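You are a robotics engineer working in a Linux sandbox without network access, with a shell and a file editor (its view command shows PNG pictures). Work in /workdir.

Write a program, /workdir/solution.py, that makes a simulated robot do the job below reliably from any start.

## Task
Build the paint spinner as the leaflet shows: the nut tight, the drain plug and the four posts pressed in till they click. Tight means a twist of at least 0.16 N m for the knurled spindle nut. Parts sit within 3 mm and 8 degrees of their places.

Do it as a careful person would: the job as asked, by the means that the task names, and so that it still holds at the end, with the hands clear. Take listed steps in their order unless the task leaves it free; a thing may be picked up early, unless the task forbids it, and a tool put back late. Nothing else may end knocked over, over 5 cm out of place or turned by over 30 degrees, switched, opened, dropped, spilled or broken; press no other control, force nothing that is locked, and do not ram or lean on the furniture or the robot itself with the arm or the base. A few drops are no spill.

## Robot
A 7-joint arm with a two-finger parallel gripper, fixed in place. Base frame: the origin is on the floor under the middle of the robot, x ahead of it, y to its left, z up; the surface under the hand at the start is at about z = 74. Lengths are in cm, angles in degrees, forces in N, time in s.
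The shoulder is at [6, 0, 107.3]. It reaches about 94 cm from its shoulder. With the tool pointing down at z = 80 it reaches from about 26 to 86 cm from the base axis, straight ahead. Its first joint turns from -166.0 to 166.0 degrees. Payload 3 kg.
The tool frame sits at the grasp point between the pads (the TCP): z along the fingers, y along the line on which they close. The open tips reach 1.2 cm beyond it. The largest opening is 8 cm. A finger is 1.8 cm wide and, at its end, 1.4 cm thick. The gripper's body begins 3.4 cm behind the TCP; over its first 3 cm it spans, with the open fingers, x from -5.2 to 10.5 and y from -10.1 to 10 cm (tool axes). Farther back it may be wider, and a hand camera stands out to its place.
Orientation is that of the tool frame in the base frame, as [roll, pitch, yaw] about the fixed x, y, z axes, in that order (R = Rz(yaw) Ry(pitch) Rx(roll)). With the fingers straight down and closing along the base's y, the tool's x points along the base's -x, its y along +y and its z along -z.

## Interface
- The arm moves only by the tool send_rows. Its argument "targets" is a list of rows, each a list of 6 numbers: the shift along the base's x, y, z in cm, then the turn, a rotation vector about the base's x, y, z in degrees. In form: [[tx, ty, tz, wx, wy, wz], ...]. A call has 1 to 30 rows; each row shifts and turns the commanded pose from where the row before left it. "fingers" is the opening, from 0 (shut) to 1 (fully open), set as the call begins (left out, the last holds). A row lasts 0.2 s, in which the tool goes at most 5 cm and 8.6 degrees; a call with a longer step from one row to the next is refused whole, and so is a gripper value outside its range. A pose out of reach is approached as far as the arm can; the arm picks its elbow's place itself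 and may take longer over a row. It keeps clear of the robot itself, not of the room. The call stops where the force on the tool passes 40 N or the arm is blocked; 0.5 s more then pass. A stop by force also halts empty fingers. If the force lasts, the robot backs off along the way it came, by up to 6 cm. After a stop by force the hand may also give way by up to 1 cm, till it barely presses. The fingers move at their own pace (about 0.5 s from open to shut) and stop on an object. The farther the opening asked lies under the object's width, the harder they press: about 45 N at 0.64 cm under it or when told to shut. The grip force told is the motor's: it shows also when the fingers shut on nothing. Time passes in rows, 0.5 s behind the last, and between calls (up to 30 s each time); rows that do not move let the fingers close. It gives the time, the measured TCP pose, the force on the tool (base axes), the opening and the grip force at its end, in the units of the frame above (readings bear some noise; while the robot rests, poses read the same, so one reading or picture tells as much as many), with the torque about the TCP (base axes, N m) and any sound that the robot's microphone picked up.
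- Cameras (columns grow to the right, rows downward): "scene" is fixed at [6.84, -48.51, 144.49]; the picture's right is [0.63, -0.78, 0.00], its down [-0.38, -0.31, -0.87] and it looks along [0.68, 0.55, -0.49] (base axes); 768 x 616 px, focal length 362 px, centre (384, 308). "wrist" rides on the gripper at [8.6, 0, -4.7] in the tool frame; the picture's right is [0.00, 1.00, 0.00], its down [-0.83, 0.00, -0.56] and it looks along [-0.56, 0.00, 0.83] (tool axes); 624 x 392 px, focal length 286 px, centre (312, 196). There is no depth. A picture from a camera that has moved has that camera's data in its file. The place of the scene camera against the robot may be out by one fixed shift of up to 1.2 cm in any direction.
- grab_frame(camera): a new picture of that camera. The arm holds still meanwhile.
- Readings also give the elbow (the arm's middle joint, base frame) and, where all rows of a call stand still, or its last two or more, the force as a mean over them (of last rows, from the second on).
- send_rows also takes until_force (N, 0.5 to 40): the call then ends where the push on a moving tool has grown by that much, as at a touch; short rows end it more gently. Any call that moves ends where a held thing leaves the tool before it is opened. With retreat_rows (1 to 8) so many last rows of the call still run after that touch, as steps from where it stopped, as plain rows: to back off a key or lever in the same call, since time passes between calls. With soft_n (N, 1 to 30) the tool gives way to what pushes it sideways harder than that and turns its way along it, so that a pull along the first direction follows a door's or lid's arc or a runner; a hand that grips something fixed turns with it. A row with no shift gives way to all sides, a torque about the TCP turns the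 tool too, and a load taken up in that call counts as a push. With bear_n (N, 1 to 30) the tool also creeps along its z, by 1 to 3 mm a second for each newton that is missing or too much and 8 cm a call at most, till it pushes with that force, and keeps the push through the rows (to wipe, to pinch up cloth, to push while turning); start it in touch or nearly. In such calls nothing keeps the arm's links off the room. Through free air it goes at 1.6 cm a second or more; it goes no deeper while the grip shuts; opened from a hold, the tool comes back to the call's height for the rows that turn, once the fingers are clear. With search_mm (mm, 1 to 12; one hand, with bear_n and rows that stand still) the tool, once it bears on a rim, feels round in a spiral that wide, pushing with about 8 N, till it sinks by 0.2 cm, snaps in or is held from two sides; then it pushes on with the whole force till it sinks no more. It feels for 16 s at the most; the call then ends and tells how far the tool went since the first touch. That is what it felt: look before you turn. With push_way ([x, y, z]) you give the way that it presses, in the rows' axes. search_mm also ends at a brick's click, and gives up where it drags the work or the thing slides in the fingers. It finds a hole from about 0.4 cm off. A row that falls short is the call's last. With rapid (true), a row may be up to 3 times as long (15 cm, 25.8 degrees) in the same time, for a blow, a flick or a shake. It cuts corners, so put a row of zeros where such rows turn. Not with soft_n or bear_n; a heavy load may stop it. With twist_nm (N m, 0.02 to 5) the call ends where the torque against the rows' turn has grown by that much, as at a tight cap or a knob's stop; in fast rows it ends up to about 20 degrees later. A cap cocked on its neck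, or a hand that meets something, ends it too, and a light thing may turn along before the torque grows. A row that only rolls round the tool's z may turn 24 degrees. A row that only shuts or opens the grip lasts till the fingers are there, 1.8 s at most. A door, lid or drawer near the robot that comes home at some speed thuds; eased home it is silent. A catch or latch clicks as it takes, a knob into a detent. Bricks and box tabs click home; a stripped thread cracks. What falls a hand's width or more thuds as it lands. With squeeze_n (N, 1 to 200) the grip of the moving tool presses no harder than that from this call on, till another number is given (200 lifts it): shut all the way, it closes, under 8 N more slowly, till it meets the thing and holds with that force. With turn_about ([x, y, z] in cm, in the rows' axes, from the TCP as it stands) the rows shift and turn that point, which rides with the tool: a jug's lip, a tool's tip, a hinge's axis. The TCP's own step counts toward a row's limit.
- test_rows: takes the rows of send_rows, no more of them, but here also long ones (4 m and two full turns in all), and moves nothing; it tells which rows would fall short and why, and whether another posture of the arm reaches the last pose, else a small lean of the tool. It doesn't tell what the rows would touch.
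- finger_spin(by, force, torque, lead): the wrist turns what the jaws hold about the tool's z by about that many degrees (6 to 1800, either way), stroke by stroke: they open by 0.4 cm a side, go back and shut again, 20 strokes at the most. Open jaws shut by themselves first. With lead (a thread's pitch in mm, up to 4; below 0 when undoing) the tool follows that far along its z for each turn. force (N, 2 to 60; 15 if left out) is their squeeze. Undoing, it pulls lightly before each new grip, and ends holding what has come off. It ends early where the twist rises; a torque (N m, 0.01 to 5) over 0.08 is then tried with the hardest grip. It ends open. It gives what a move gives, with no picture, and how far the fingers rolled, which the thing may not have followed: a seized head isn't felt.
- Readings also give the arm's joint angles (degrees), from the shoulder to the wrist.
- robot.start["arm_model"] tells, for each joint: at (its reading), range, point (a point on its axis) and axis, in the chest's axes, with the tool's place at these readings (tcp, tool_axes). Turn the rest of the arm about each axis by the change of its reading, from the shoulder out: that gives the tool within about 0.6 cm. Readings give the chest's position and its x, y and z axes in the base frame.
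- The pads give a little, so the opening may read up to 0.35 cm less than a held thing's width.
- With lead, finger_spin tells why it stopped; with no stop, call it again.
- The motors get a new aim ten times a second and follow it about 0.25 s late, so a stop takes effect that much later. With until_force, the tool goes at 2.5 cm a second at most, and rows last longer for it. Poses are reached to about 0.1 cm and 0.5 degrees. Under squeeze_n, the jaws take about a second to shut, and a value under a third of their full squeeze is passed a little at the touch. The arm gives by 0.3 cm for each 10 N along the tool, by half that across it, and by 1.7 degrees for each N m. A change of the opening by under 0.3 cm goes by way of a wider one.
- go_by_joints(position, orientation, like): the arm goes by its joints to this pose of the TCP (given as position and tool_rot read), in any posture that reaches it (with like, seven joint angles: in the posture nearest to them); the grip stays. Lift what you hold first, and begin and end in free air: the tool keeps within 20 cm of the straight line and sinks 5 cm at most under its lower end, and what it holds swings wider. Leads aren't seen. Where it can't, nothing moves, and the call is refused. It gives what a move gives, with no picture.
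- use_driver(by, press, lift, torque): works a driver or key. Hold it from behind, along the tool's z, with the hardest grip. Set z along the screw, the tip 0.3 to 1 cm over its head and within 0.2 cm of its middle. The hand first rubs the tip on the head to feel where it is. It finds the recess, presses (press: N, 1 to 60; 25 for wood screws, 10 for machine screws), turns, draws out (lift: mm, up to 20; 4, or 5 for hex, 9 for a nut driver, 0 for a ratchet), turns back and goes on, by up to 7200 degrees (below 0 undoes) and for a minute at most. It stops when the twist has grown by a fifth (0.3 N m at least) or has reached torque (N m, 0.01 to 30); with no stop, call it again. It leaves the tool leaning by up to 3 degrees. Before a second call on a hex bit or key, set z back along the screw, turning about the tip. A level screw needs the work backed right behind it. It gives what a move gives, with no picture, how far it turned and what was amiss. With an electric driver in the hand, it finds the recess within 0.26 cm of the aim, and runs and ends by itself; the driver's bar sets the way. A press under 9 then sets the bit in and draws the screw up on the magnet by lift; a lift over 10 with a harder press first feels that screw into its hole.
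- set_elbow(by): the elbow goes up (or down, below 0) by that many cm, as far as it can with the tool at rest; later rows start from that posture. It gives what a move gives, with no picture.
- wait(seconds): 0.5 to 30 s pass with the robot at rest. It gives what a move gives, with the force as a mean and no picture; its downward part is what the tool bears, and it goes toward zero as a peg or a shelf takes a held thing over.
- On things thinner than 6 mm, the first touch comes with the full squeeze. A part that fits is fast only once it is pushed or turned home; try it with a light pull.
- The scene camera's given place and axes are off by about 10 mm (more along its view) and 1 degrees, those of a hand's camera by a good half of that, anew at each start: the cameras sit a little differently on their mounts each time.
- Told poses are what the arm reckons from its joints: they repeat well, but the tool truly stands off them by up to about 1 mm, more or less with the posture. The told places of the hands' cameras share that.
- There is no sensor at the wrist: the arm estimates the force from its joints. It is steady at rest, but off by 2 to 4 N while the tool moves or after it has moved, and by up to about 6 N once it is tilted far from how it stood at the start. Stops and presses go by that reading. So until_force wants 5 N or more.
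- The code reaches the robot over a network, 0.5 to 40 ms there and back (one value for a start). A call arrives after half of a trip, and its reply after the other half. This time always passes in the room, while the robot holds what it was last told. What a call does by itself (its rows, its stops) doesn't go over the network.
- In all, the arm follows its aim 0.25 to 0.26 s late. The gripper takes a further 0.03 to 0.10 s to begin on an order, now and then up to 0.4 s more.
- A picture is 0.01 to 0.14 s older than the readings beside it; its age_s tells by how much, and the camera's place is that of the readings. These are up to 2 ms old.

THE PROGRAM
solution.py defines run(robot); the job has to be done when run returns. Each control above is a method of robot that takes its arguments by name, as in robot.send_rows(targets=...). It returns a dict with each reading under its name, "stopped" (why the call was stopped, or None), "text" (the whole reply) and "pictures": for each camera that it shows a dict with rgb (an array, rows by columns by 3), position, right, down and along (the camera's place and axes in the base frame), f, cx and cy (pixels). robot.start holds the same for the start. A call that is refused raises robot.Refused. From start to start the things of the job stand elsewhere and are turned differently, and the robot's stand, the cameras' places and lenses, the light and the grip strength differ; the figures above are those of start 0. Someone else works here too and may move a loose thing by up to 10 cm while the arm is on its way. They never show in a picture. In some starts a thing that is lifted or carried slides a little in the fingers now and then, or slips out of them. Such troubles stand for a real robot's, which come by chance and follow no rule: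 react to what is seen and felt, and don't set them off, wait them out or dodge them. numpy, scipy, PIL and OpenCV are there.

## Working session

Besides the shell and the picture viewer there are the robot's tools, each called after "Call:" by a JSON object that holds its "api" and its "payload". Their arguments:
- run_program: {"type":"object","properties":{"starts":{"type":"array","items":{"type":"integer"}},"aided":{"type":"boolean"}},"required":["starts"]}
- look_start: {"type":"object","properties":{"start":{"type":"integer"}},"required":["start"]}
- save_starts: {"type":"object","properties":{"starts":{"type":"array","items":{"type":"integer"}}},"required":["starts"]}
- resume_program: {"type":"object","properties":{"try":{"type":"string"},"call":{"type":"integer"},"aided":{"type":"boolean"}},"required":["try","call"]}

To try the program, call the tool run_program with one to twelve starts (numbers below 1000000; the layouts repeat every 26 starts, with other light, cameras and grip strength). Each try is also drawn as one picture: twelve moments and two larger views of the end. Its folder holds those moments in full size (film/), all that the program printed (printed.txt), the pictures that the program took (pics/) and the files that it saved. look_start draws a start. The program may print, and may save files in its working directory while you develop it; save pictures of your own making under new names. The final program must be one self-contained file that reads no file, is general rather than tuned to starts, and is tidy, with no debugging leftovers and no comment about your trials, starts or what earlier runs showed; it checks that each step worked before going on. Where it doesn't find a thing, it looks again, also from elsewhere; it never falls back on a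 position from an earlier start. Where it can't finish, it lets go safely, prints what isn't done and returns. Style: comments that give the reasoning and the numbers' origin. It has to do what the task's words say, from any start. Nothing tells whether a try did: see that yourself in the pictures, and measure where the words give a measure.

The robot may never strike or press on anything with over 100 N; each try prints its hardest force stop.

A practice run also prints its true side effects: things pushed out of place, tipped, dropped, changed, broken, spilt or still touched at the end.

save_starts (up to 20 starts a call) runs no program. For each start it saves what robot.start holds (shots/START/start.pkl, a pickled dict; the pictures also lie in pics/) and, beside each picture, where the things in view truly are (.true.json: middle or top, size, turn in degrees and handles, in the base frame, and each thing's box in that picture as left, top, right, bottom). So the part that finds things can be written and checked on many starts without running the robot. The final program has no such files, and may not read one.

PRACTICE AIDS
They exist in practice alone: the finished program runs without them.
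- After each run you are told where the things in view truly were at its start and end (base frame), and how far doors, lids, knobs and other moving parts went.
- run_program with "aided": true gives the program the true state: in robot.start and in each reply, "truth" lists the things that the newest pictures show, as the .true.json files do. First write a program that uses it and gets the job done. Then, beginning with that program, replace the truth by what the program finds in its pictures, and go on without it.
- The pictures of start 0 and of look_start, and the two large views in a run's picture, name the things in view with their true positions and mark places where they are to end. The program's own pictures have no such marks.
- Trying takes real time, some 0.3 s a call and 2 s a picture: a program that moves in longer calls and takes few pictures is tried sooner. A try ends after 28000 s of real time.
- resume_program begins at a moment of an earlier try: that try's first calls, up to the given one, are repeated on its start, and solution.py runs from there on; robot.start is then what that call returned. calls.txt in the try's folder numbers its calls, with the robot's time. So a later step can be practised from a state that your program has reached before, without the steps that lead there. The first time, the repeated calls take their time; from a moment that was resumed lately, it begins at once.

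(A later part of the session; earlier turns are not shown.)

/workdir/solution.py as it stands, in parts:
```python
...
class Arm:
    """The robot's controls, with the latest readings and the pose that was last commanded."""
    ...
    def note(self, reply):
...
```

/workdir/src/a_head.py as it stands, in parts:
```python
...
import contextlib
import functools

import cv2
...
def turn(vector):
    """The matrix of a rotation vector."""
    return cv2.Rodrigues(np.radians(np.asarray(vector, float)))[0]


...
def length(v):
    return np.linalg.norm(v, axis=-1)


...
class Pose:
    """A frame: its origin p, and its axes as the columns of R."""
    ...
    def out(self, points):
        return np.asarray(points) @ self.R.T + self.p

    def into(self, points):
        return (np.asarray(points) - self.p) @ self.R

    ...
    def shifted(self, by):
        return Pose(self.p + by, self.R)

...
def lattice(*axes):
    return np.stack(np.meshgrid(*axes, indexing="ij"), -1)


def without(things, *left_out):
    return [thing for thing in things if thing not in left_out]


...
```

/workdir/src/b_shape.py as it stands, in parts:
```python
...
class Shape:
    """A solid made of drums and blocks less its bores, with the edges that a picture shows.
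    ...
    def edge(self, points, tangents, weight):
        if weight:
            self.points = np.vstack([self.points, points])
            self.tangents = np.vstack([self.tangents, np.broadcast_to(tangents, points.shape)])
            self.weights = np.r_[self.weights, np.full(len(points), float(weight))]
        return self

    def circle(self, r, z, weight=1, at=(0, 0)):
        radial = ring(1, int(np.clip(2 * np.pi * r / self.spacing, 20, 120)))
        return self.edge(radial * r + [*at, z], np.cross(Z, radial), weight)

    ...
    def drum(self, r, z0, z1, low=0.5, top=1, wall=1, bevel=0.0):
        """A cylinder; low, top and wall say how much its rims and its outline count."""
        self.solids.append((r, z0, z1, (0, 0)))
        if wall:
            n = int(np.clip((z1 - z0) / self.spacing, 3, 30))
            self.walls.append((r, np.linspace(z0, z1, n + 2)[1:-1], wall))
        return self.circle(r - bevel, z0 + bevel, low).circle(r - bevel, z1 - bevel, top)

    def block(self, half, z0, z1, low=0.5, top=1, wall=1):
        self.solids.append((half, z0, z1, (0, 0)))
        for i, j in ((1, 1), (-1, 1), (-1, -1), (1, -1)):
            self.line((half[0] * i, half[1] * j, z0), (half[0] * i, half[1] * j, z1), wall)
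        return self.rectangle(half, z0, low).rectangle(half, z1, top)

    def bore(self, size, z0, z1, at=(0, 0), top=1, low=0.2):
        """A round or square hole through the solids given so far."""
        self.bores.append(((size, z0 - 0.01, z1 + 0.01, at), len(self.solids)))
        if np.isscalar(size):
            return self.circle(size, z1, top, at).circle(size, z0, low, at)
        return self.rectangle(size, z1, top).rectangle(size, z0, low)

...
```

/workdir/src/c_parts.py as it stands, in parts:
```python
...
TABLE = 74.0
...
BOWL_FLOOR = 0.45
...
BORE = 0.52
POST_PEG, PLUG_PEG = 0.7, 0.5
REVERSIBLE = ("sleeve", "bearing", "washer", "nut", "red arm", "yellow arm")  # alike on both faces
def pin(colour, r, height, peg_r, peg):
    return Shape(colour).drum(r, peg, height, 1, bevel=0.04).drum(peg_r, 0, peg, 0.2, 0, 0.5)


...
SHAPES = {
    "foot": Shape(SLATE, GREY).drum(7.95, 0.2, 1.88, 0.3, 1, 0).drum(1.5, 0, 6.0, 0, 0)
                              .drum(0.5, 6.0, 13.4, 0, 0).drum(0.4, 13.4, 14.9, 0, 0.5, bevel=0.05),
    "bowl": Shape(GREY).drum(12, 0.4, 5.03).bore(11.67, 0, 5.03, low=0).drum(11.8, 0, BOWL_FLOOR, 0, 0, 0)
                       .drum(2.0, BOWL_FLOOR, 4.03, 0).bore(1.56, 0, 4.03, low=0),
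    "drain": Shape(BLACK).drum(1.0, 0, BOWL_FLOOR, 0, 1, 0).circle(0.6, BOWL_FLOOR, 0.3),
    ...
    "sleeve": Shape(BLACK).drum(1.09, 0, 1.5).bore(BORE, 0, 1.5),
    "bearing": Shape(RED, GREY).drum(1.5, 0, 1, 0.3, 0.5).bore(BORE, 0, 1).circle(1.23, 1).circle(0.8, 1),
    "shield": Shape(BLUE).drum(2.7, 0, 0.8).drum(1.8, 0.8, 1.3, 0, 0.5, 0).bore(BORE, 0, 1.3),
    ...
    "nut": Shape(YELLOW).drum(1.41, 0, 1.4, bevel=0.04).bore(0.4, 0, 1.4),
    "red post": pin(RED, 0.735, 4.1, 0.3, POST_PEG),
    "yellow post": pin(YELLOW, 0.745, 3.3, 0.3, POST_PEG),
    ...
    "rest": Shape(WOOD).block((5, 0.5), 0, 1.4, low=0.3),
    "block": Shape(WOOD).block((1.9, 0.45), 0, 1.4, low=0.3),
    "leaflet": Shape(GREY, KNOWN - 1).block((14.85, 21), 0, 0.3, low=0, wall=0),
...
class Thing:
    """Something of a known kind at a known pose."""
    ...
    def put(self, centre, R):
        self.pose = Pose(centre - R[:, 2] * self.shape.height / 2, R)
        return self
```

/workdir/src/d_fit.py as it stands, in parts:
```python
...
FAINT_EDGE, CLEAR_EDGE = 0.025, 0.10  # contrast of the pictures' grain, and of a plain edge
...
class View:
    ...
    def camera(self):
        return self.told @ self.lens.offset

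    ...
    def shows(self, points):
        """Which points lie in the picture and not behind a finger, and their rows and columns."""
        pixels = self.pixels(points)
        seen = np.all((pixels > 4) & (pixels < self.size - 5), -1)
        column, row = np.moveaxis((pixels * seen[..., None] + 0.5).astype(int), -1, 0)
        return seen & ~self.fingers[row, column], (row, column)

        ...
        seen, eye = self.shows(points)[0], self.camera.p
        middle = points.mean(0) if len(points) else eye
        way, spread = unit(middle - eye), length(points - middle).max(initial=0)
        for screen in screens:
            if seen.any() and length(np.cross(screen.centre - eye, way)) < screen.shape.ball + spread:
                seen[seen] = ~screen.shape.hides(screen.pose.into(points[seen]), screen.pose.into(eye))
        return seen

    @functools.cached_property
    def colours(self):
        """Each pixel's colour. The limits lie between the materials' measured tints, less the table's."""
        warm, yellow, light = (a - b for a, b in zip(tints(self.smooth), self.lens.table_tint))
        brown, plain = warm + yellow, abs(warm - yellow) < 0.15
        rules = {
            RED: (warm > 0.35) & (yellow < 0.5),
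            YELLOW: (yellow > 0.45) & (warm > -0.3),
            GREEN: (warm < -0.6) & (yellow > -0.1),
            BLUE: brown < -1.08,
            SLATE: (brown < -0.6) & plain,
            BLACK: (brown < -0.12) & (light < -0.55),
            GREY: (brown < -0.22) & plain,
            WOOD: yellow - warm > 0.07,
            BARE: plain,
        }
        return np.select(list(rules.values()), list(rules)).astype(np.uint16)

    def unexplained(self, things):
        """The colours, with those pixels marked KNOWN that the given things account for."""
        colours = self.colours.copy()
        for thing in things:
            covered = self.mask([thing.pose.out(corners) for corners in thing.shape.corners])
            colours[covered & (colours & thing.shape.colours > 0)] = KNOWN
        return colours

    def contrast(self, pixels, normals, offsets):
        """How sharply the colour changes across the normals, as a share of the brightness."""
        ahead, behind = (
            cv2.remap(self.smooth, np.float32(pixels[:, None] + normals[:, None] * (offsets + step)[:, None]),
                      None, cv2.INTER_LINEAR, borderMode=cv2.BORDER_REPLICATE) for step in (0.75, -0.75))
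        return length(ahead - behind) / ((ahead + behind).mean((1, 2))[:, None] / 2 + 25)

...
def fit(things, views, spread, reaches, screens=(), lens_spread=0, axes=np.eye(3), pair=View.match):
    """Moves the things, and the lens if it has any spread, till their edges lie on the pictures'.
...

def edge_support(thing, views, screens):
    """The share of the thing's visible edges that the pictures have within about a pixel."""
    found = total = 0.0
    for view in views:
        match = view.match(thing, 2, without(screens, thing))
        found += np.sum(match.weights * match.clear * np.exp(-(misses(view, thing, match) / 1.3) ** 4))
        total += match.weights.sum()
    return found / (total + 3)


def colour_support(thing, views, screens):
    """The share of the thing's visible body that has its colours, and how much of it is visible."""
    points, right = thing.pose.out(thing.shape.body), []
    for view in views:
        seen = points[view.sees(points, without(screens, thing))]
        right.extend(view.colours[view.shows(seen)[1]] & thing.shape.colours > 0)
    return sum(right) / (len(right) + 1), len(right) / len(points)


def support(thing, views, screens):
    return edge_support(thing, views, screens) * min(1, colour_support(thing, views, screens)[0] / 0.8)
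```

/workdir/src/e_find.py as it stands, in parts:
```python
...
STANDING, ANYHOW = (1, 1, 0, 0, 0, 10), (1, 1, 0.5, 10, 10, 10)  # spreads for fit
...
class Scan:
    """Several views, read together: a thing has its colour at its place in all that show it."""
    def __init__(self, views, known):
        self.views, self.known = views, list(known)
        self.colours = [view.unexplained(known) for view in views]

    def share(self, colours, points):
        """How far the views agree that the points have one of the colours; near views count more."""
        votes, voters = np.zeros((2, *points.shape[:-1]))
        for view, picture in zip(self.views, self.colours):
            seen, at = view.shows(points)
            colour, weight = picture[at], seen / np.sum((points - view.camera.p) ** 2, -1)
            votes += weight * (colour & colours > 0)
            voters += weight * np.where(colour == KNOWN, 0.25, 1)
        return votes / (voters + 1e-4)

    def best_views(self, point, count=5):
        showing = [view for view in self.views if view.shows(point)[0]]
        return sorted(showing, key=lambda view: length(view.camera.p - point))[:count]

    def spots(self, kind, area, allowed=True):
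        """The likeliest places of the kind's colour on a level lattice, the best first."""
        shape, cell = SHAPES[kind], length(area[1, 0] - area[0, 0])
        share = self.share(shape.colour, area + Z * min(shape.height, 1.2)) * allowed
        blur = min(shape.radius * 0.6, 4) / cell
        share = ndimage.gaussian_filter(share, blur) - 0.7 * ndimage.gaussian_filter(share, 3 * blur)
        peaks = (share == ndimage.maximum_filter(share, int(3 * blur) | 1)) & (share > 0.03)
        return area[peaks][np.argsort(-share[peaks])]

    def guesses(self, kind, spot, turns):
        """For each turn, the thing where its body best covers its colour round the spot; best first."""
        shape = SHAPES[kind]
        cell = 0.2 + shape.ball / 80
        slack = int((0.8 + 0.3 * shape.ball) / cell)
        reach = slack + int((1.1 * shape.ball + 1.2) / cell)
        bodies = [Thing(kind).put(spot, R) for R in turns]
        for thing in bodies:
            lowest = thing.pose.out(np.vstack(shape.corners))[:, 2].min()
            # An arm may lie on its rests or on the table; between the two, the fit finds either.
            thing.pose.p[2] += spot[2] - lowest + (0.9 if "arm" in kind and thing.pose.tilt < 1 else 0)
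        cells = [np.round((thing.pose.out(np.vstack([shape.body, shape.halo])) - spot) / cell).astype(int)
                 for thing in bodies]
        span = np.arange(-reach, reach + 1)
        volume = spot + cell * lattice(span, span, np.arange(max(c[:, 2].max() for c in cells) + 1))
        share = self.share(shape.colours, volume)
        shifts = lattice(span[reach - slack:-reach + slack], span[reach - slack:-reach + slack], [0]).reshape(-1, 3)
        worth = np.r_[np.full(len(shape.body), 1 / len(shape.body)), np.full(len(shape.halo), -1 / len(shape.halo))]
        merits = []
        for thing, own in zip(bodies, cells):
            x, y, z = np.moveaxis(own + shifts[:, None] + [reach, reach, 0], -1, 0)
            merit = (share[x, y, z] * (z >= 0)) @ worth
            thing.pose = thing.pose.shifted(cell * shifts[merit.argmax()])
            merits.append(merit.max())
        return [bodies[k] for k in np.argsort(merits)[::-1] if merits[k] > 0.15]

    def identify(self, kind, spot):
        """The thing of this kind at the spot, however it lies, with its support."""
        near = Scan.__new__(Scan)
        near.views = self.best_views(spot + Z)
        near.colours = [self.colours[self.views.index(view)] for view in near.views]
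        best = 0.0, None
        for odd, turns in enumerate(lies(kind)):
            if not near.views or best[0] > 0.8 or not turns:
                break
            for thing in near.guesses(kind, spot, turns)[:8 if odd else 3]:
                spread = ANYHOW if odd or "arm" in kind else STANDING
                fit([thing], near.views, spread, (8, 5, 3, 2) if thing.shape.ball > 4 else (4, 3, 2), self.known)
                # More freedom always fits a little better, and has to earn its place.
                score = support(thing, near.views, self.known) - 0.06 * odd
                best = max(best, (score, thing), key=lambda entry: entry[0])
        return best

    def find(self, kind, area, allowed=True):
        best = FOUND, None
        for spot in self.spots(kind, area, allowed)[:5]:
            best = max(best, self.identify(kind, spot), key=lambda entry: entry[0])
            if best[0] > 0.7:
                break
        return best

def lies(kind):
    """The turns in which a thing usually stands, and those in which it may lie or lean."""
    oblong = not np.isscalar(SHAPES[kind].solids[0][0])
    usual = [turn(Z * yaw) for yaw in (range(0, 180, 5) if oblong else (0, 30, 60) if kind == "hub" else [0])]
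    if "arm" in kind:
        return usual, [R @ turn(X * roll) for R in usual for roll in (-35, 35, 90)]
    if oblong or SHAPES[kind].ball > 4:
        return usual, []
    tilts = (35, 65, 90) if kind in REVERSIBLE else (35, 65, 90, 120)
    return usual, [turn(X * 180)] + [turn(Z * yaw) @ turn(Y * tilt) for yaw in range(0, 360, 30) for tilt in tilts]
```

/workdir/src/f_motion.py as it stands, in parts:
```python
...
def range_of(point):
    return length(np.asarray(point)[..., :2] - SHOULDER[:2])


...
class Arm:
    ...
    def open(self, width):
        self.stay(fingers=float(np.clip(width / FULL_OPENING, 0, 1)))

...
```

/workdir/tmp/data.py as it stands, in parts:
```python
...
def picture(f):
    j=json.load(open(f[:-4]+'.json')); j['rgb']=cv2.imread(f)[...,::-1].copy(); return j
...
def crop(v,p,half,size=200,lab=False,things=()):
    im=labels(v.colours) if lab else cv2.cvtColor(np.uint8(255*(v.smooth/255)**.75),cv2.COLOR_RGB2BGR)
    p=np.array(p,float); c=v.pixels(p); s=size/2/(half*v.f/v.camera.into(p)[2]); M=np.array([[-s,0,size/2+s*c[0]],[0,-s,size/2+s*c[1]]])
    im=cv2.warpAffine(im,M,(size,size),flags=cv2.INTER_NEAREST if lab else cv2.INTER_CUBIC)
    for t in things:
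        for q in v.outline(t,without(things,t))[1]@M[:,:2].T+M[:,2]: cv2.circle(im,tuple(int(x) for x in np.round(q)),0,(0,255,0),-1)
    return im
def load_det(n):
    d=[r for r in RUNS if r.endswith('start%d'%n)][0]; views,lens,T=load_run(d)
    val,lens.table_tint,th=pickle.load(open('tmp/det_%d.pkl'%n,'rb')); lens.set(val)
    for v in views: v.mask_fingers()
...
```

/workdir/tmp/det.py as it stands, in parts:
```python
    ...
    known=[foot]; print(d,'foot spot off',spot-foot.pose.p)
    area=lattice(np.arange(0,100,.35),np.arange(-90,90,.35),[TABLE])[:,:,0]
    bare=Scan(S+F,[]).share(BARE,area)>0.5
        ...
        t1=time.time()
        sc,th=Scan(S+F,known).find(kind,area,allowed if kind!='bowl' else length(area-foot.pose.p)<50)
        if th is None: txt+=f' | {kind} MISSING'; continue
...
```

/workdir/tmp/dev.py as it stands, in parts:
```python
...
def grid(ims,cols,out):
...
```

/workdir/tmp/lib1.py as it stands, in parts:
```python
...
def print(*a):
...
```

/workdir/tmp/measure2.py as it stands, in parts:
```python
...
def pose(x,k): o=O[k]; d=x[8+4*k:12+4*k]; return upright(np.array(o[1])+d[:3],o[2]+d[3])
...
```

View /workdir/tmp/a.png

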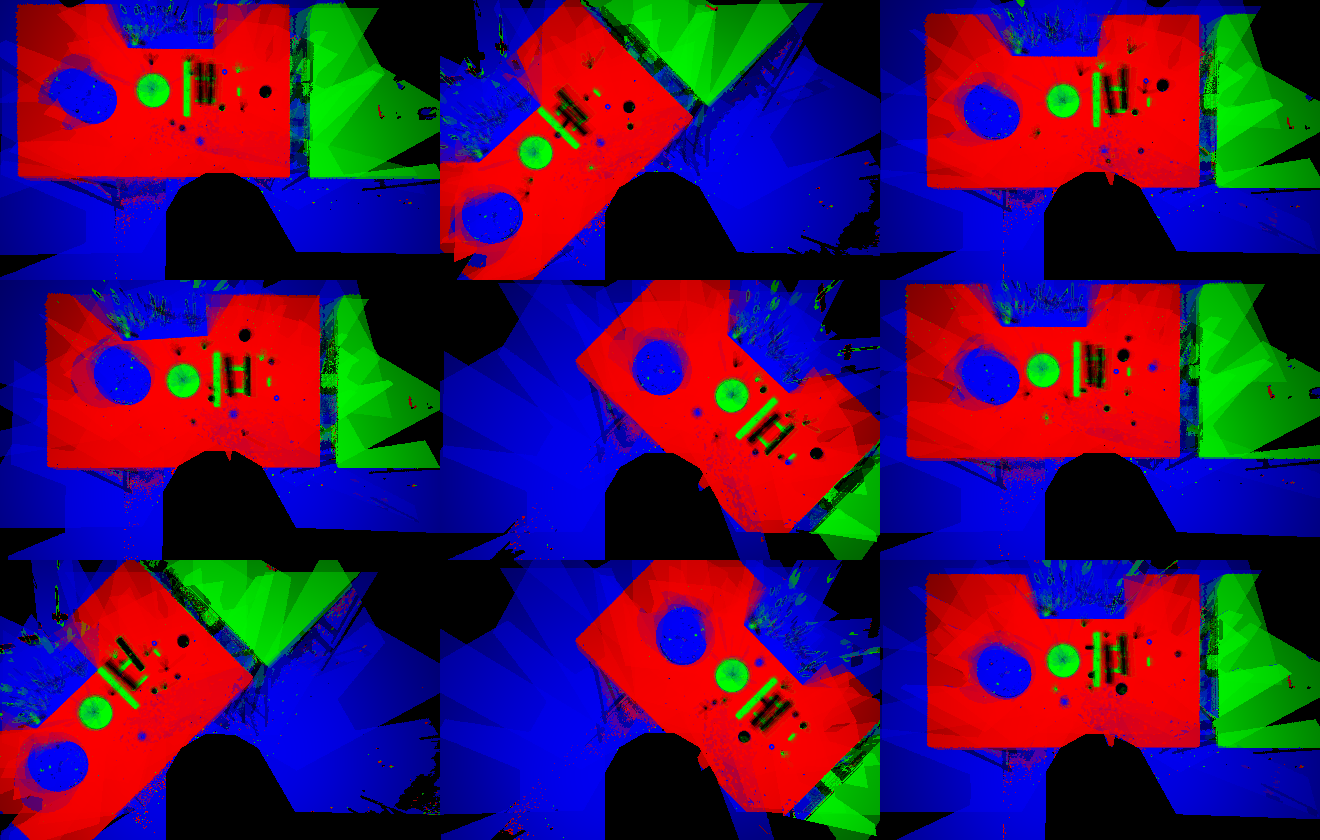

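```bash
cd /workdir && python - <<'EOF'
s=open('src/d_fit.py').read()
s=s.replace("RED: (warm > 0.35) & (yellow < 0.5),","RED: (warm - yellow > 0.22) & (light > -1.5),")
s=s.replace("YELLOW: (yellow > 0.45) & (warm > -0.3),","YELLOW: (yellow > 0.45) & (warm > -0.3) & (light > -1.5),")
s=s.replace("BLACK: (brown < -0.12) & (light < -0.55),","BLACK: (brown < -0.12) & (light < -0.5) | (light < -1.5),")
s=s.replace("WOOD: yellow - warm > 0.07,","WOOD: (yellow - warm > 0.07) & (brown > -0.1),")
s=s.replace("abs(warm - yellow) < 0.15\n","abs(warm - yellow) < 0.22\n")
s=s.replace('''    return edge_support(thing, views, screens) * min(1, colour_support(thing, views, screens)[0] / 0.8)
''','''    return edge_support(thing, views, screens) * colour_support(thing, views, screens)[0]
''')
s=s.replace('''    """The share of the thing's visible body that has its colours, and how much of it is visible."""''','''    """How far the thing's visible body has its colours, and how much of it is visible."""''')
s=s.replace('''    return sum(right) / (len(right) + 1), len(right) / len(points)''','''    enough = 0.35 if thing.shape.colours & GREY else 0.7  # steel walls mirror the table
    return min(1, sum(right) / (len(right) + 1) / enough), len(right) / len(points)''')
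open('src/d_fit.py','w').write(s)
s=open('src/c_parts.py').read()
s=s.replace(".drum(peg_r, 0, peg, 0.2, 0, 0.5)",".drum(peg_r, 0, peg, 0.2, 0, 1.5)")
s=s.replace('.circle(1.23, 1).circle(0.8, 1),','\n                               .circle(1.23, 1).circle(0.8, 1).circle(1.23, 0).circle(0.8, 0),')
open('src/c_parts.py','w').write(s)
s=open('src/e_find.py').read()
s=s.replace('''                best = max(best, (score, thing), key=lambda entry: entry[0])
        return best
''','''                best = max(best, (score, thing), key=lambda entry: entry[0])
        return best
''')
s=s.replace('''            for thing in near.guesses(kind, spot, turns)[:8 if odd else 3]:
                spread = ANYHOW if odd or "arm" in kind else STANDING
                fit([thing], near.views, spread, (8, 5, 3, 2) if thing.shape.ball > 4 else (4, 3, 2), self.known)
                # More freedom always fits a little better, and has to earn its place.
                score = support(thing, near.views, self.known) - 0.06 * odd
                best = max(best, (score, thing), key=lambda entry: entry[0])
        return best
''','''            for thing in near.guesses(kind, spot, turns)[:8 if odd else 3]:
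                best = max(best, near.judge(thing, odd), key=lambda entry: entry[0])
        if kind in PEGS and best[1] and best[1].pose.tilt > 30:
            # Only the small peg tells which way round a pin lies: try it end for end.
            ends = Pose(Z * (SHAPES[kind].height + PEGS[kind]), turn(X * 180))
            best = max(best, near.judge(Thing(kind, best[1].pose @ ends), True), key=lambda entry: entry[0])
        return best

    def judge(self, thing, odd):
        """Fits the thing and scores it. An odd lie has more freedom to fit, and has to earn its place."""
        spread = ANYHOW if odd or "arm" in thing.kind else STANDING
        fit([thing], self.views, spread, (8, 5, 3, 2) if thing.shape.ball > 4 else (4, 3, 2), self.known)
        return support(thing, self.views, self.known) - 0.06 * odd, thing
''')
s=s.replace('''        near = Scan.__new__(Scan)
        near.views = self.best_views(spot + Z)
        near.colours = [self.colours[self.views.index(view)] for view in near.views]
        best = 0.0, None
''','''        near, best = self.nearest(spot + Z), (0.0, None)
''')
s=s.replace('''        self.colours = [view.unexplained(known) for view in views]
''','''        self.colours = {view: view.unexplained(known) for view in views}
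''').replace('''        for view, picture in zip(self.views, self.colours):
''','''        for view in self.views:
''').replace("colour, weight = picture[at],","colour, weight = self.colours[view][at],")
s=s.replace('''    def best_views(self, point, count=5):
        showing = [view for view in self.views if view.shows(point)[0]]
        return sorted(showing, key=lambda view: length(view.camera.p - point))[:count]
''','''    def nearest(self, point):
        """The scan of just those few views that show the point best."""
        near, showing = copy.copy(self), [view for view in self.views if view.shows(point)[0]]
        near.views = sorted(showing, key=lambda view: length(view.camera.p - point))[:5]
        return near
''')
s=s.replace('''

def lies(kind):''','''
    def table(self, area):
        """Which points of the lattice lie on the table top, a finger's width from its edge."""
        bare = ndimage.binary_opening(self.share(BARE, area) > 0.5, iterations=8)
        patches = ndimage.label(bare)[0]
        largest = np.argwhere(patches == np.bincount(patches[bare], minlength=1).argmax())
        top = np.zeros(bare.shape, np.uint8)
        cv2.fillConvexPoly(top, cv2.convexHull(np.int32(largest[:, ::-1])), 1)
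        return ndimage.binary_erosion(top, iterations=6)

    def leaflet(self, area, table):
        """The leaflet stands where the bare table ends in the longest straight line of white."""
        area, table = area[::3, ::3], table[::3, ::3]
        white, bare = (np.float32(self.share(colour, area) * table) for colour in (GREY, BARE))
        window = lattice(*[np.arange(-23, 24) * length(area[1, 0] - area[0, 0])] * 2, [0])[:, :, 0]
        merits = []
        for yaw in range(-90, 90, 3):
            behind, along, _ = np.moveaxis(window @ turn(Z * yaw), -1, 0)
            bands = [np.float32((abs(behind - offset) < 1.5) & (abs(along) < 21)) for offset in (1.5, -1.5)]
            merits.append(np.prod([cv2.filter2D(a, -1, b / b.sum()) for a, b in zip((white, bare), bands)], 0))
        k, i, j = np.unravel_index(np.argmax(merits), np.shape(merits))
        R = turn(Z * (3 * k - 90)) @ turn(-Y * 63)  # it leans back by some 27 degrees
        sheet = Thing("leaflet").put(area[i, j] + R[:, 0] * 14.85, R)
        fit([sheet], self.views, (2, 2, 0.1, 2, 2, 5), (10, 6, 3))
        return sheet


def lies(kind):''')
open('src/e_find.py','w').write(s)
s=open('src/a_head.py').read().replace("import functools\n","import copy\nimport functools\n"); open('src/a_head.py','w').write(s)
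s=open('src/c_parts.py').read()
s=s.replace("POST_PEG, PLUG_PEG = 0.7, 0.5",'PEGS = {"plug": 0.5, "red post": 0.7, "yellow post": 0.7}').replace("PLUG_PEG",'PEGS["plug"]').replace('0.735, 4.1, 0.3, POST_PEG','0.735, 4.1, 0.3, PEGS["red post"]').replace("POST_PEG",'PEGS["yellow post"]')
open('src/c_parts.py','w').write(s)
s=open('tmp/det.py').read()
a=s.index("    area=lattice(np.arange(0,100,.35)"); b=s.index("    txt=''")
s=s[:a]+'''    area=lattice(np.arange(-15,115,.4),np.arange(-105,105,.4),[TABLE])[:,:,0]
    sc=Scan(S+F,[]); table=sc.table(area); leaf=sc.leaflet(area,table); known.append(leaf)
    print('leaflet',leaf.centre,leaf.pose.yaw,leaf.pose.tilt,edge_support(leaf,S+F,[]),[(t['centre'],t['yaw']) for t in T if t['kind']=='leaflet'],round(time.time()-t0))
    q=leaf.pose.into(area); allowed=table&~((q[...,2]<0.5)&(abs(q[...,1])<22))&(range_of(area)<105)
'''+s[b:]
s=s.replace("allowed if kind!='bowl' else length(area-foot.pose.p)<50","allowed")
open('tmp/det.py','w').write(s)
s=open('src/e_find.py').read()
s=s.replace('''        share = self.share(shape.colour, area + Z * min(shape.height, 1.2)) * allowed
''','''        share = np.zeros(allowed.shape, np.float32)
        share[allowed] = self.share(shape.colour, area[allowed] + Z * np.clip(shape.height, 0.5, 1.2))
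''').replace("allowed=True","allowed")
open('src/e_find.py','w').write(s)
EOF
export OMP_NUM_THREADS=1 OPENBLAS_NUM_THREADS=1; (python tmp/det.py 0 1 2 3 4 5 > tmp/o1.txt 2>&1 &  python tmp/det.py 7 10 11 13 16 18 > tmp/o2.txt 2>&1; wait); cat tmp/o1.txt tmp/o2.txt | sed 's/ [01]s//g; s/.workdir.runs.016_//; s/ foot spot.*//; s/| [a-z ]* 0.[89][0-9] |/|/g; s/| [a-z ]* 0.[89][0-9] |/|/g; s/\(\.[0-9][0-9]\)[0-9]*/\1/g'
```

```text
Traceback (most recent call last):
  File "/workdir/tmp/det.py", line 8, in <module>
    spot=Scan(R1,[]).spots('foot',area)[0]
         ~~~~~~~~~~~~~~~~~^^^^^^^^^^^^^
TypeError: Scan.spots() missing 1 required positional argument: 'allowed'
Traceback (most recent call last):
  File "/workdir/tmp/det.py", line 8, in <module>
    spot=Scan(R1,[]).spots('foot',area)[0]
         ~~~~~~~~~~~~~~~~~^^^^^^^^^^^^^
TypeError: Scan.spots() missing 1 required positional argument: 'allowed'
```

```bash
cd /workdir && sed -i "s/spots('foot',area)/spots('foot',area,range_of(area)<95)/" tmp/det.py && cat > tmp/det.sh <<'EOF'
export OMP_NUM_THREADS=1 OPENBLAS_NUM_THREADS=1; (python tmp/det.py 0 1 2 3 4 5 > tmp/o1.txt 2>&1 &  python tmp/det.py 7 10 11 13 16 18 > tmp/o2.txt 2>&1; wait); cat tmp/o1.txt tmp/o2.txt | sed 's/ [01]s//g; s/.workdir.runs.016_//; s/ foot spot.*//; s/| [a-z ]* 0.[89][0-9] |/|/g; s/| [a-z ]* 0.[89][0-9] |/|/g; s/\(\.[0-9][0-9]\)[0-9]*/\1/g'
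EOF
bash tmp/det.sh
```

```text
start0
leaflet [102.49  24.44  87.32] -0.92 60.68 0.89 [([104.7, 24.5, 87.3], -91.0)] 1
 | yellow arm 0.95 | block 0.66 | sleeve 0.97 | yellow post 0.93 | washer 0.98 10
Traceback (most recent call last):
  File "/workdir/tmp/det.py", line 32, in <module>
    cv2.imwrite('tmp/mask_%s.png'%d.split('start')[1],np.uint8(bare*100+allowed*100))
                                                               ^^^^
NameError: name 'bare' is not defined
start7
leaflet [95.35 19.26 87.35] 3.70 59.95 0.93 [([97.5, 19.4, 87.3], -86.0)] 1
 | bowl MISSING | rest 0.73 | block 0.55 | sleeve 0.95 | yellow post 0.91 | washer MISSING 11
Traceback (most recent call last):
  File "/workdir/tmp/det.py", line 32, in <module>
    cv2.imwrite('tmp/mask_%s.png'%d.split('start')[1],np.uint8(bare*100+allowed*100))
                                                               ^^^^
NameError: name 'bare' is not defined
```

```bash
cd /workdir && sed -i '$d' tmp/det.py && sed -i 's/turn(-Y \* 63)  # it leans back by some 27 degrees/turn(-Y * 60)  # it leans back by 30 degrees/' src/e_find.py && cat > tmp/v.py <<'EOF'
exec(open('tmp/data.py').read())
views,lens,T,things=load_det(7); S=[v for v in views if len(v.tag)==2 or v.tag=='foot']
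area=lattice(np.arange(-15,115,.4),np.arange(-105,105,.4),[TABLE])[:,:,0]
sc=Scan(S,things); table=sc.table(area); q=things[1].pose.into(area); allowed=table&~((q[...,2]<0.5)&(abs(q[...,1])<22))&(range_of(area)<105)
for kind in ('bowl','washer'):
    c=np.array([t for t in T if t['kind']==kind][0]['centre']); sp=sc.spots(kind,area,allowed)[:8]; print(kind,c,sp[:,:2].tolist().__len__(),length(sp-c))
    s=sp[np.argmin(length(sp-c))]; near=sc.nearest(s+Z)
    for odd,turns in enumerate(lies(kind)):
        if turns:
            g=near.guesses(kind,s,turns); print(len(g))
            for t in g[:8]: p=t.centre-c; t0=t.pose.tilt; j=near.judge(t,odd)[0]; print(p,round(t0),round(j,2),t.centre-c,round(t.pose.tilt),colour_support(t,near.views,things))
EOF
python tmp/v.py
```

```text
bowl [62.  58.  76.5] 6 [ 3.95 64.32 40.64 93.74 72.27 82.81]
1
[-0.6   0.53  0.02] 0 0.41 [-0.17  0.34  0.02] 0 (1, 3.54)
washer [ 69.6 -13.7  75. ] 8 [67.48 61.71 61.6  63.57 63.53 81.71 80.67 83.52]
1
[-8.02 61.1  -0.9 ] 0 0.31 [-7.9  61.12 -0.9 ] 0 (1, 5.0)
37
[-8.02 61.1  -0.9 ] 180 0.29 [-7.96 61.26 -1.13] 172 (1, 5.0)
[-8.89 60.01  0.4 ] 90 0.36 [-8.92 59.97  0.46] 90 (1, 5.0)
[-8.02 60.23 -0.12] 35 0.3 [-7.88 60.32 -0.39] 34 (1, 5.0)
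[-7.58 60.45 -0.12] 35 0.18 [-7.52 60.7  -0.27] 34 (1, 5.0)
[-6.71 60.23 -0.12] 35 0.3 [-6.76 60.09 -0.09] 36 (1, 5.0)
[-7.8  60.01  0.31] 65 0.37 [-7.68 60.04 -0.08] 63 (1, 5.0)
[-8.67 60.45  0.31] 65 0.2 [-8.72 60.24  0.51] 67 (1, 5.0)
[-8.89 60.01  0.4 ] 90 0.36 [-8.93 59.94  0.48] 95 (1, 5.0)
```

```bash
cd /workdir && python - <<'EOF'
s=open('src/c_parts.py').read()
a=s.index('    "bowl"'); b=s.index('    "drain"')
s=s[:a]+'''    # The two edges of the bowl's rim are easily mistaken for each other, so its tube counts most.
    "bowl": Shape(GREY).drum(12, 0.4, 5.03, top=0.4).bore(11.67, 0, 5.03, top=0.4, low=0)
                       .drum(11.8, 0, BOWL_FLOOR, 0, 0, 0).drum(2.0, BOWL_FLOOR, 4.03, 0, 0.3)
                       .bore(1.56, 0, 4.03, top=3, low=0),
'''+s[b:]
open('src/c_parts.py','w').write(s)
s=open('src/e_find.py').read()
s=s.replace("(8, 5, 3, 2) if thing","(10, 8, 5, 3, 2) if thing").replace("(0.8 + 0.3 * shape.ball)","(0.7 + 0.4 * shape.ball)")
open('src/e_find.py','w').write(s)
EOF
bash tmp/det.sh
```

```text
start0
leaflet [102.59  24.45  87.27] -0.92 60.12 0.89 [([104.7, 24.5, 87.3], -91.0)] 1
 | bowl MISSING | rest 0.88 | block 0.66 | sleeve 0.97 | yellow post 0.93 | washer MISSING 12
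start1
leaflet [58.16 79.78 87.24] 42.67 59.71 0.95 [([59.7, 81.3, 87.3], -47.0)] 1
 | yellow arm 0.95 | block 0.67 | hub 0.69 3s | red post 0.84 [e 0.13 tilt 90/90] | bearing 0.94 | washer 0.97 12
start2
leaflet [97.11 18.23 87.33] -2.46 59.69 0.95 [([99.2, 18.2, 87.3], -92.0)] 1
 | yellow arm 0.92 [e 0.11 tilt 28/29] | block 0.61 | hub 0.75 | red post 0.94 | yellow post 0.76 [e 0.15 tilt 89/90] | bearing 0.76 | washer 0.95 9
start3
leaflet [98.84 22.24 87.19] -0.07 59.50 0.91 [([101.0, 22.2, 87.3], -90.0)] 1
 | bowl MISSING | yellow arm 0.92 [e 0.14 tilt 4/5] | rest 0.65 2s | block 0.70 | hub 0.79 | red post 0.92 | bearing 0.81 | washer MISSING 14
start4
leaflet [97.88 27.34 87.18] 3.72 59.08 0.86 [([99.9, 27.5, 87.3], -86.0)] 1
 | bowl MISSING | yellow arm 0.84 3s [e 0.06 tilt 37/38] | block 0.71 | hub 0.63 4s | red post 0.93 | bearing 0.77 | washer 0.85 15
start5
leaflet [ 80.4  -57.71  86.87] -43.67 58.47 0.65 [([84.3, -56.0, 87.3], -133.0)] 1
 | bowl MISSING | yellow arm 0.85 2s [e 0.10 tilt 35/36] | block 0.54 | sleeve 0.96 | yellow post 0.92 | washer 0.93 [e 0.09 tilt 28/28] 12
start7
leaflet [95.4  19.26 87.32] 3.70 59.69 0.93 [([97.5, 19.4, 87.3], -86.0)] 1
 | yellow arm 0.94 | rest 0.72 | block 0.55 | sleeve 0.95 | yellow post 0.91 | washer 0.77 [e 0.13 tilt 42/46] 11
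start10
leaflet [93.63 39.82 87.29] -4.99 59.79 0.94 [([95.7, 39.7, 87.3], -95.0)] 1
 | red arm 0.95 [e 0.03 tilt 6/6] | block 0.67 | sleeve 0.91 | yellow post 0.94 | bearing 0.75 | washer 0.97 9
start11
leaflet [103.66  27.46  87.28] -0.24 59.71 0.94 [([105.8, 27.4, 87.3], -90.0)] 1
 | yellow arm 0.92 | block 0.65 | hub MISSING | red post 0.93 | yellow post 0.81 [e 0.10 tilt 89/90] | bearing 0.72 | washer 0.94 12
start13
leaflet [55.5  80.95 87.3 ] 43.63 60.17 0.94 [([57.0, 82.5, 87.3], -46.0)] 1
 | yellow arm 0.91 | rest 0.74 | rest 0.61 2s | block 0.65 | sleeve 0.88 | yellow post 0.92 | bearing 0.70 2s | washer 0.93 13
start16
leaflet [ 77.28 -62.04  87.28] -45.73 59.78 0.89 [([78.7, -63.7, 87.3], -136.0)] 1
 | yellow arm 0.92 | block 0.68 | sleeve 0.96 | red post 0.79 [e 0.18 tilt 63/64] | bearing 0.78 | washer 0.91 10
start18
leaflet [97.57  8.86 87.27] -0.03 59.72 0.91 [([99.7, 8.8, 87.3], -90.0)] 1
 | bowl MISSING | rest 0.93 | rest 0.71 | block 0.67 | sleeve 0.97 | red post 0.85 [e 0.11 tilt 91/90] | bearing 0.77 | washer 0.97 10
```

```bash
cd /workdir && cat > tmp/v.py <<'EOF'
exec(open('tmp/data.py').read())
ims=[]
for n,kind in ((0,'bowl'),(3,'bowl'),(18,'bowl'),(11,'hub'),(1,'hub'),(4,'hub'),(0,'block'),(1,'block')):
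    views,lens,T,things=load_det(n); S=[v for v in views if len(v.tag)==2 or v.tag=='foot']
    c=np.array([t for t in T if t['kind']==kind][0]['centre']) if kind!='block' else [t for t in things if t.kind==kind][0].centre
    things=[t for t in things if t.kind!=kind]
    area=lattice(np.arange(-15,115,.4),np.arange(-105,105,.4),[TABLE])[:,:,0]
    sc=Scan(S,things); table=sc.table(area); q=things[1].pose.into(area); allowed=table&~((q[...,2]<0.5)&(abs(q[...,1])<22))&(range_of(area)<105)
    sp=sc.spots(kind,area,allowed)[:8]; print(n,kind,length((sp-c)[:,:2]))
    s=sp[np.argmin(length(sp-c))]; near=sc.nearest(s+Z)
    g=near.guesses(kind,s,lies(kind)[0]); best=(0,None)
    for t in g[:3]: p=t.centre-c; j=near.judge(t,0)[0]; print('  ',p,round(j,2),t.centre-c,round(t.pose.yaw)); best=max(best,(j,t),key=lambda e:e[0])
    ims+=[crop(v,c,SHAPES[kind].ball*1.1,350,things=[best[1]] if g else []) for v in near.views[:2]]
grid(ims,4,'tmp/a.png')
EOF
python tmp/v.py
```

```text
0 bowl [ 3.53 46.37 66.64 66.54 41.84 92.23]
   [0.27 1.39 0.02] 0.9 [0.05 0.04 0.02] 0
3 bowl [ 2.75 65.16 76.19 94.98 37.88 77.14]
   [-0.55  2.35  0.02] 0.25 [-0.46  2.61  0.02] 0
18 bowl [ 3.32 61.45 91.11 41.75]
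   [0.51 1.75 0.02] 0.23 [0.38 1.62 0.02] 0
11 hub [  0.2  121.95 123.51  28.65  36.67  39.05  16.03  43.99]
   [ 0.46 -0.43 -0.03] 0.4 [ 0.41 -0.39 -0.03] -3
   [ 0.46 -0.2  -0.03] 0.47 [ 0.25 -0.07 -0.03] 65
   [ 0.46 -0.2  -0.03] 0.49 [ 0.25 -0.08 -0.03] 24
1 hub [ 0.3  37.65 15.67 40.9  21.54 17.   34.69 25.69]
   [ 0.46 -0.07 -0.03] 0.56 [ 0.2  -0.1  -0.03] 60
   [ 0.23 -0.07 -0.03] 0.69 [ 0.02 -0.09 -0.03] -8
   [ 0.23  0.39 -0.03] 0.4 [ 0.18  0.32 -0.03] 31
4 hub [ 0.22 47.07 46.77 52.03 65.68 62.8  58.54 68.26]
   [ 0.26 -0.1  -0.03] 0.59 [ 0.08  0.01 -0.03] 34
   [ 0.26  0.13 -0.03] 0.54 [ 0.11  0.06 -0.03] 49
   [ 0.03 -0.33 -0.03] 0.63 [-0.08 -0.08 -0.03] -1
0 block [ 0.25 13.76 11.57 15.48 29.5  24.73 18.16 38.09]
   [ 0.09 -0.02  0.  ] 0.65 [-0.02 -0.    0.  ] 0
   [ 0.09 -0.02  0.  ] 0.66 [-0. -0.  0.] 0
   [-0.13 -0.02  0.  ] 0.64 [-0.05 -0.    0.  ] 180
1 block [ 0.16 23.61 13.03 13.3  54.03 17.97 18.38 77.15]
   [ 0.06 -0.03  0.  ] 0.67 [ 0.01 -0.    0.  ] 45
   [0.29 0.19 0.  ] 0.66 [0.02 0.   0.  ] 45
   [0.06 0.19 0.  ] 0.67 [0. 0. 0.] 45
```

View /workdir/tmp/a.png

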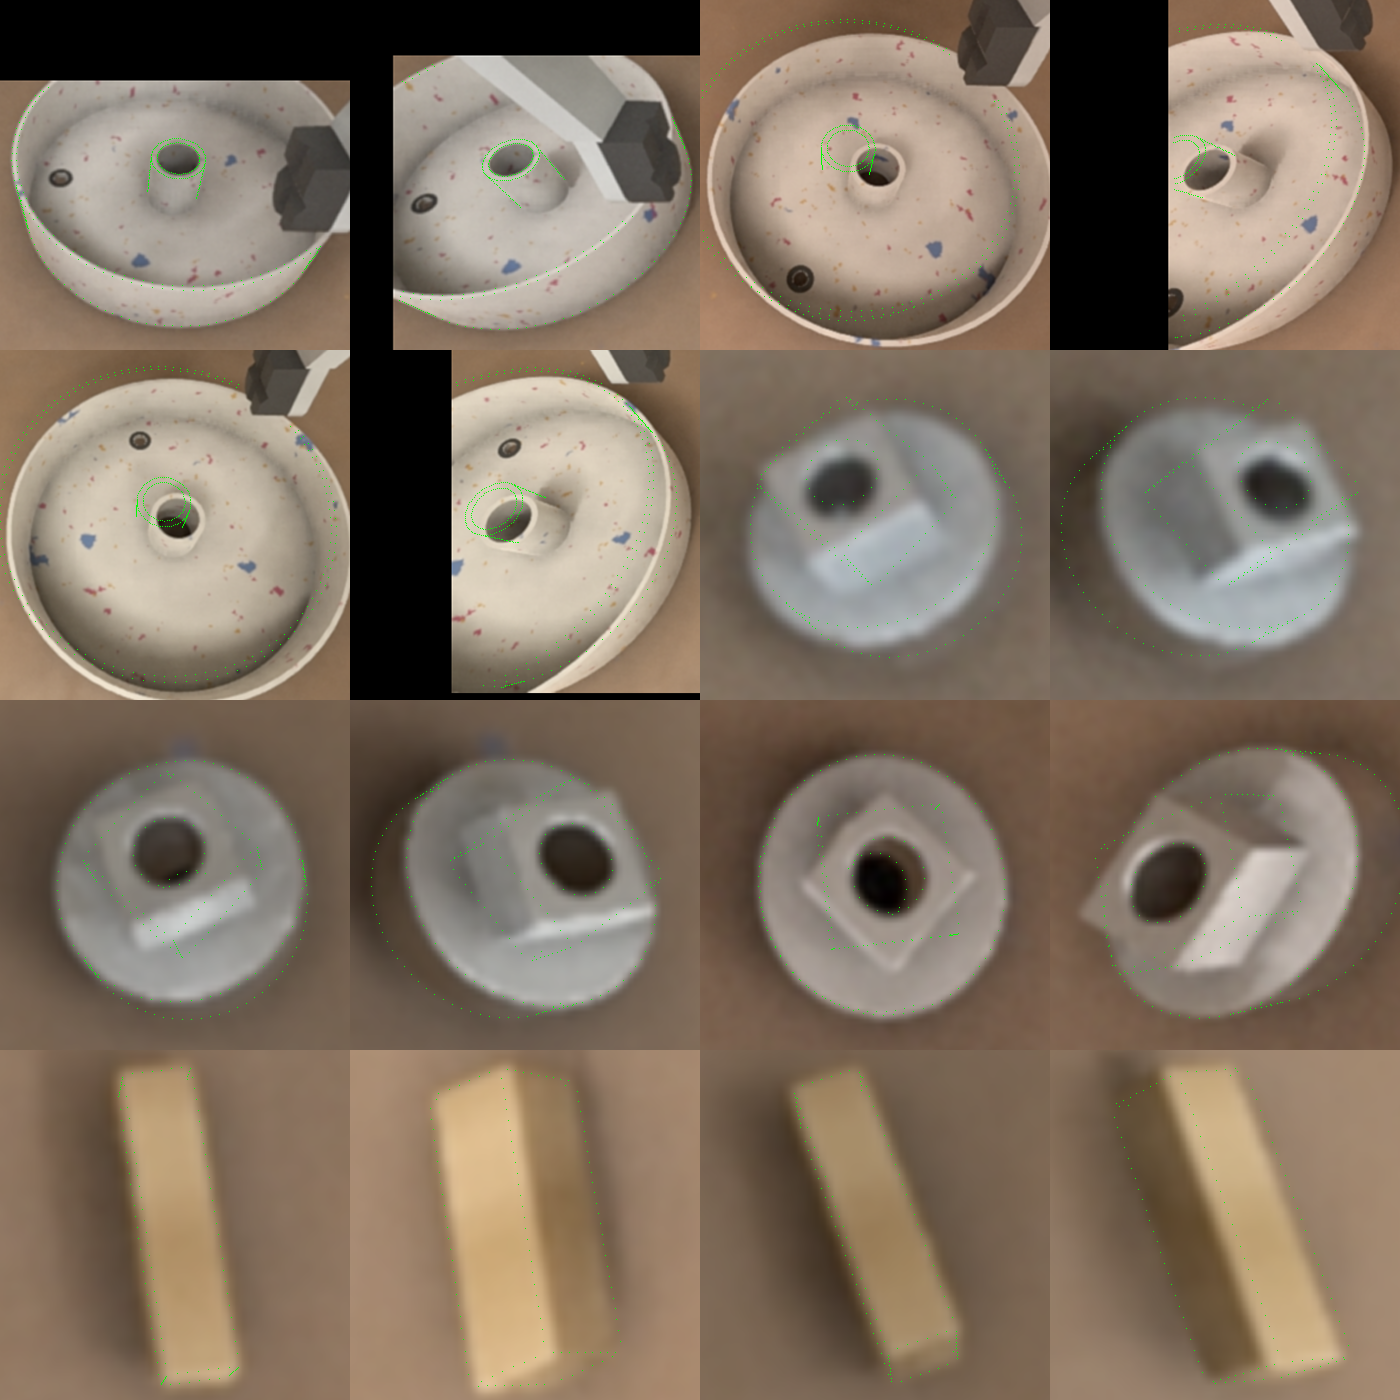

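```bash
cd /workdir && python - <<'EOF'
s=open('src/d_fit.py').read()
s=s.replace('''    def contrast(self, pixels''','''    @functools.cached_property
    def slopes(self):
        """The products xx, xy and yy of the colours' slopes, in the measure of contrast."""
        x, y = (cv2.Sobel(self.smooth, -1, *order, scale=1.5 / 8) for order in ((1, 0), (0, 1)))
        level = cv2.blur(self.smooth.mean(2), (7, 7)) + 25
        return np.dstack([np.sum(a * b, 2) / level ** 2 for a, b in ((x, x), (x, y), (y, y))])

    def contrast(self, pixels''')
s=s.replace('''def edge_support(''','''def slide(thing, views, shifts, screens):
    """Shifts the thing by that one of the shifts which lays most of its edges on the pictures'."""
    merit = np.zeros(len(shifts))
    for view in views:
        outline = view.outline(thing, without(screens, thing))
        points, _, normals, weights = (a[::len(a) // 80 + 1] for a in outline)
        seen, at = view.shows(thing.pose.out(points) + shifts[:, None])
        products = normals[:, [0, 0, 1]] * normals[:, [0, 1, 1]] * [1, 2, 1]
        slopes = view.slopes[at]
        # An edge that runs across the expected one counts for nothing.
        across = 2 * np.einsum("spk,pk->sp", slopes, products) - slopes[..., 0] - slopes[..., 2]
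        merit += (seen * np.minimum(np.sqrt(np.maximum(across, 0)), 2 * CLEAR_EDGE)) @ weights
    if merit.any():
        thing.pose = thing.pose.shifted(shifts[merit.argmax()])


def square(reach, step):
    """Level shifts up to the reach."""
    span = np.arange(-int(reach / step), int(reach / step) + 1) * step
    return lattice(span, span, [0]).reshape(-1, 3)


def edge_support(''')
open('src/d_fit.py','w').write(s)
s=open('src/e_find.py').read()
s=s.replace('''        fit([thing], self.views, spread, (10, 8, 5, 3, 2) if thing.shape.ball > 4 else (4, 3, 2), self.known)
''','''        slide(thing, self.views, square(3.5 if thing.kind == "bowl" else 0.8, 0.13), self.known)
        fit([thing], self.views, spread, (10, 8, 5, 3, 2) if "arm" in thing.kind else (3, 3, 2), self.known)
''')
s=s.replace("shifts = lattice(span[reach - slack:-reach + slack], span[reach - slack:-reach + slack], [0]).reshape(-1, 3)","shifts = square(slack, 1)")
s=s.replace("(0, 30, 60) if kind","range(0, 90, 15) if kind").replace("[:8 if odd else 3]","[:8 if odd else 6 if kind == \"hub\" else 3]")
open('src/e_find.py','w').write(s)
s=open('src/c_parts.py').read()
s=s.replace("block((1.9, 0.45)","block((2.0, 0.47)")
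open('src/c_parts.py','w').write(s)
EOF
bash tmp/det.sh | grep -v ^leaflet
```

```text
start0
 | yellow arm 0.95 | block 0.65 2s | sleeve 0.97 | yellow post 0.93 | washer 0.98 11
start1
 | yellow arm 0.95 | block 0.66 | sleeve 0.92 | red post 0.84 [e 0.13 tilt 90/90] | bearing 0.94 | washer 0.97 12
start2
 | yellow arm 0.92 [e 0.11 tilt 28/29] | rest 0.79 | block 0.77 | sleeve 0.90 | yellow post 0.91 | yellow post 0.76 [e 0.15 tilt 89/90] | bearing 0.75 | washer 0.95 13
start3
 | yellow arm 0.92 [e 0.14 tilt 4/5] | rest 0.69 2s | rest 0.65 2s | block 0.70 | sleeve 0.86 | yellow post 0.92 | washer 0.89 13
start4
 | rack 0.79 | yellow arm 0.84 3s [e 0.06 tilt 37/38] | block 0.73 | sleeve 0.83 | yellow post 0.84 | bearing 0.77 | washer 0.85 14
start5
 | yellow arm 0.85 3s [e 0.10 tilt 35/36] | block 0.51 2s | sleeve 0.96 | yellow post 0.91 | washer 0.93 [e 0.09 tilt 29/28] 15
start7
 | yellow arm 0.94 | block 0.60 2s | sleeve 0.95 | yellow post 0.91 | washer 0.77 [e 0.13 tilt 42/46] 16
start10
 | red arm 0.95 [e 0.03 tilt 6/6] | block 0.68 2s | sleeve 0.91 | yellow post 0.94 | bearing 0.75 | washer 0.96 15
start11
 | yellow arm 0.92 | block 0.63 | sleeve 0.94 | yellow post 0.95 | yellow post 0.81 [e 0.10 tilt 89/90] | bearing 0.72 | washer 0.94 12
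start13
 | yellow arm 0.91 | rest 0.76 | rest 0.63 | block 0.60 | sleeve 0.88 | yellow post 0.92 | bearing 0.72 | washer 0.93 12
start16
 | yellow arm 0.93 | block 0.63 | sleeve 0.96 | red post 0.78 [e 0.18 tilt 63/64] | bearing 0.78 | washer 0.91 11
start18
 | yellow arm 0.90 | rest 0.66 | block 0.65 | sleeve 0.97 | red post 0.85 [e 0.11 tilt 91/90] | bearing 0.77 | washer 0.97 11
```

```bash
cd /workdir
cat > tmp/probe_main.py <<'EOF'
import pickle
def run(robot):
    arm=Arm(robot); log=[]
    c=robot.start['pictures']['scene']; e=np.array(c['position']); al=np.array(c['along']); dn=np.array(c['down']); rt=np.array(c['right'])
    for x,z in ((rt,dn),(-rt,dn),(al,dn),(-al,dn),(dn,-al)):
        R=Rotation.from_matrix(np.c_[x,np.cross(z,x),z]).as_matrix(); P=Pose(e+al*42+z*6,R)
        try:
            arm.note(robot.go_by_joints(position=P.p.tolist(),orientation=Rotation.from_matrix(P.R).as_euler('xyz',degrees=True).tolist())); arm.aim=arm.pose
            arm.open(3)
            log.append((arm.pose.p,arm.pose.R,arm.opening,robot.grab_frame(camera='scene')['pictures']['scene']))
        except robot.Refused as ex: print(ex)
    pickle.dump(log,open('log.pkl','wb'))
EOF
cat src/[a-f]_*.py tmp/probe_main.py > solution.py
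```

```text
(no output)
```

Call:
{"api": "run_program", "payload": {"starts": [0], "aided": true}}

```text
start 0: the program ran to its end; ended at 20 s after 13 calls; force stops 0; side effects: none; picture: runs/017_start0/film.png
truly, at the start (base frame, cm): splash bowl middle [69.7, 63.0, 76.5], turned -144.0 degrees; spacer sleeve middle [58.0, 23.6, 74.7], turned 122.0 degrees; ball bearing middle [55.4, 18.6, 74.5], turned 81.0 degrees; paint shield middle [73.5, -22.7, 74.6], turned -83.0 degrees; spinner hub middle [49.0, 9.8, 75.6], turned -113.0 degrees; wide washer middle [83.7, -2.4, 74.1], turned -55.0 degrees; red spinner arm middle [77.0, 9.7, 75.8], turned 1.0 degrees; yellow spinner arm middle [76.5, 4.6, 75.8], turned -2.0 degrees; drain plug middle [83.7, -9.0, 75.3], turned -135.0 degrees; red canvas post middle [65.0, -11.0, 76.0], turned -34.0 degrees; red canvas post middle [87.6, 33.9, 76.0], turned 36.0 degrees; yellow canvas post middle [88.5, 15.4, 75.6], turned 41.0 degrees; yellow canvas post middle [82.4, 14.0, 75.6], turned 73.0 degrees; knurled spindle nut middle [65.5, -1.1, 74.7], turned -122.0 degrees; cast spinner foot middle [74.0, 33.0, 81.4], turned -90.0 degrees
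truly, at the end (base frame, cm): splash bowl middle [69.7, 63.0, 76.5], turned -144.0 degrees; spacer sleeve middle [58.0, 23.6, 74.7], turned 122.0 degrees; ball bearing middle [55.4, 18.6, 74.5], turned 81.0 degrees; paint shield middle [73.5, -22.7, 74.6], turned -83.0 degrees; spinner hub middle [49.0, 9.8, 75.6], turned -113.0 degrees; wide washer middle [83.7, -2.4, 74.1], turned -55.0 degrees; red spinner arm middle [77.0, 9.7, 75.8], turned 1.0 degrees; yellow spinner arm middle [76.5, 4.6, 75.8], turned -2.0 degrees; drain plug middle [83.7, -9.0, 75.3], turned -135.0 degrees; red canvas post middle [65.0, -11.0, 76.0], turned -34.0 degrees; yellow canvas post middle [88.5, 15.4, 75.6], turned 41.0 degrees; yellow canvas post middle [82.4, 14.0, 75.6], turned 73.0 degrees; knurled spindle nut middle [65.5, -1.1, 74.7], turned -122.0 degrees
it found no way there; nothing moved
```

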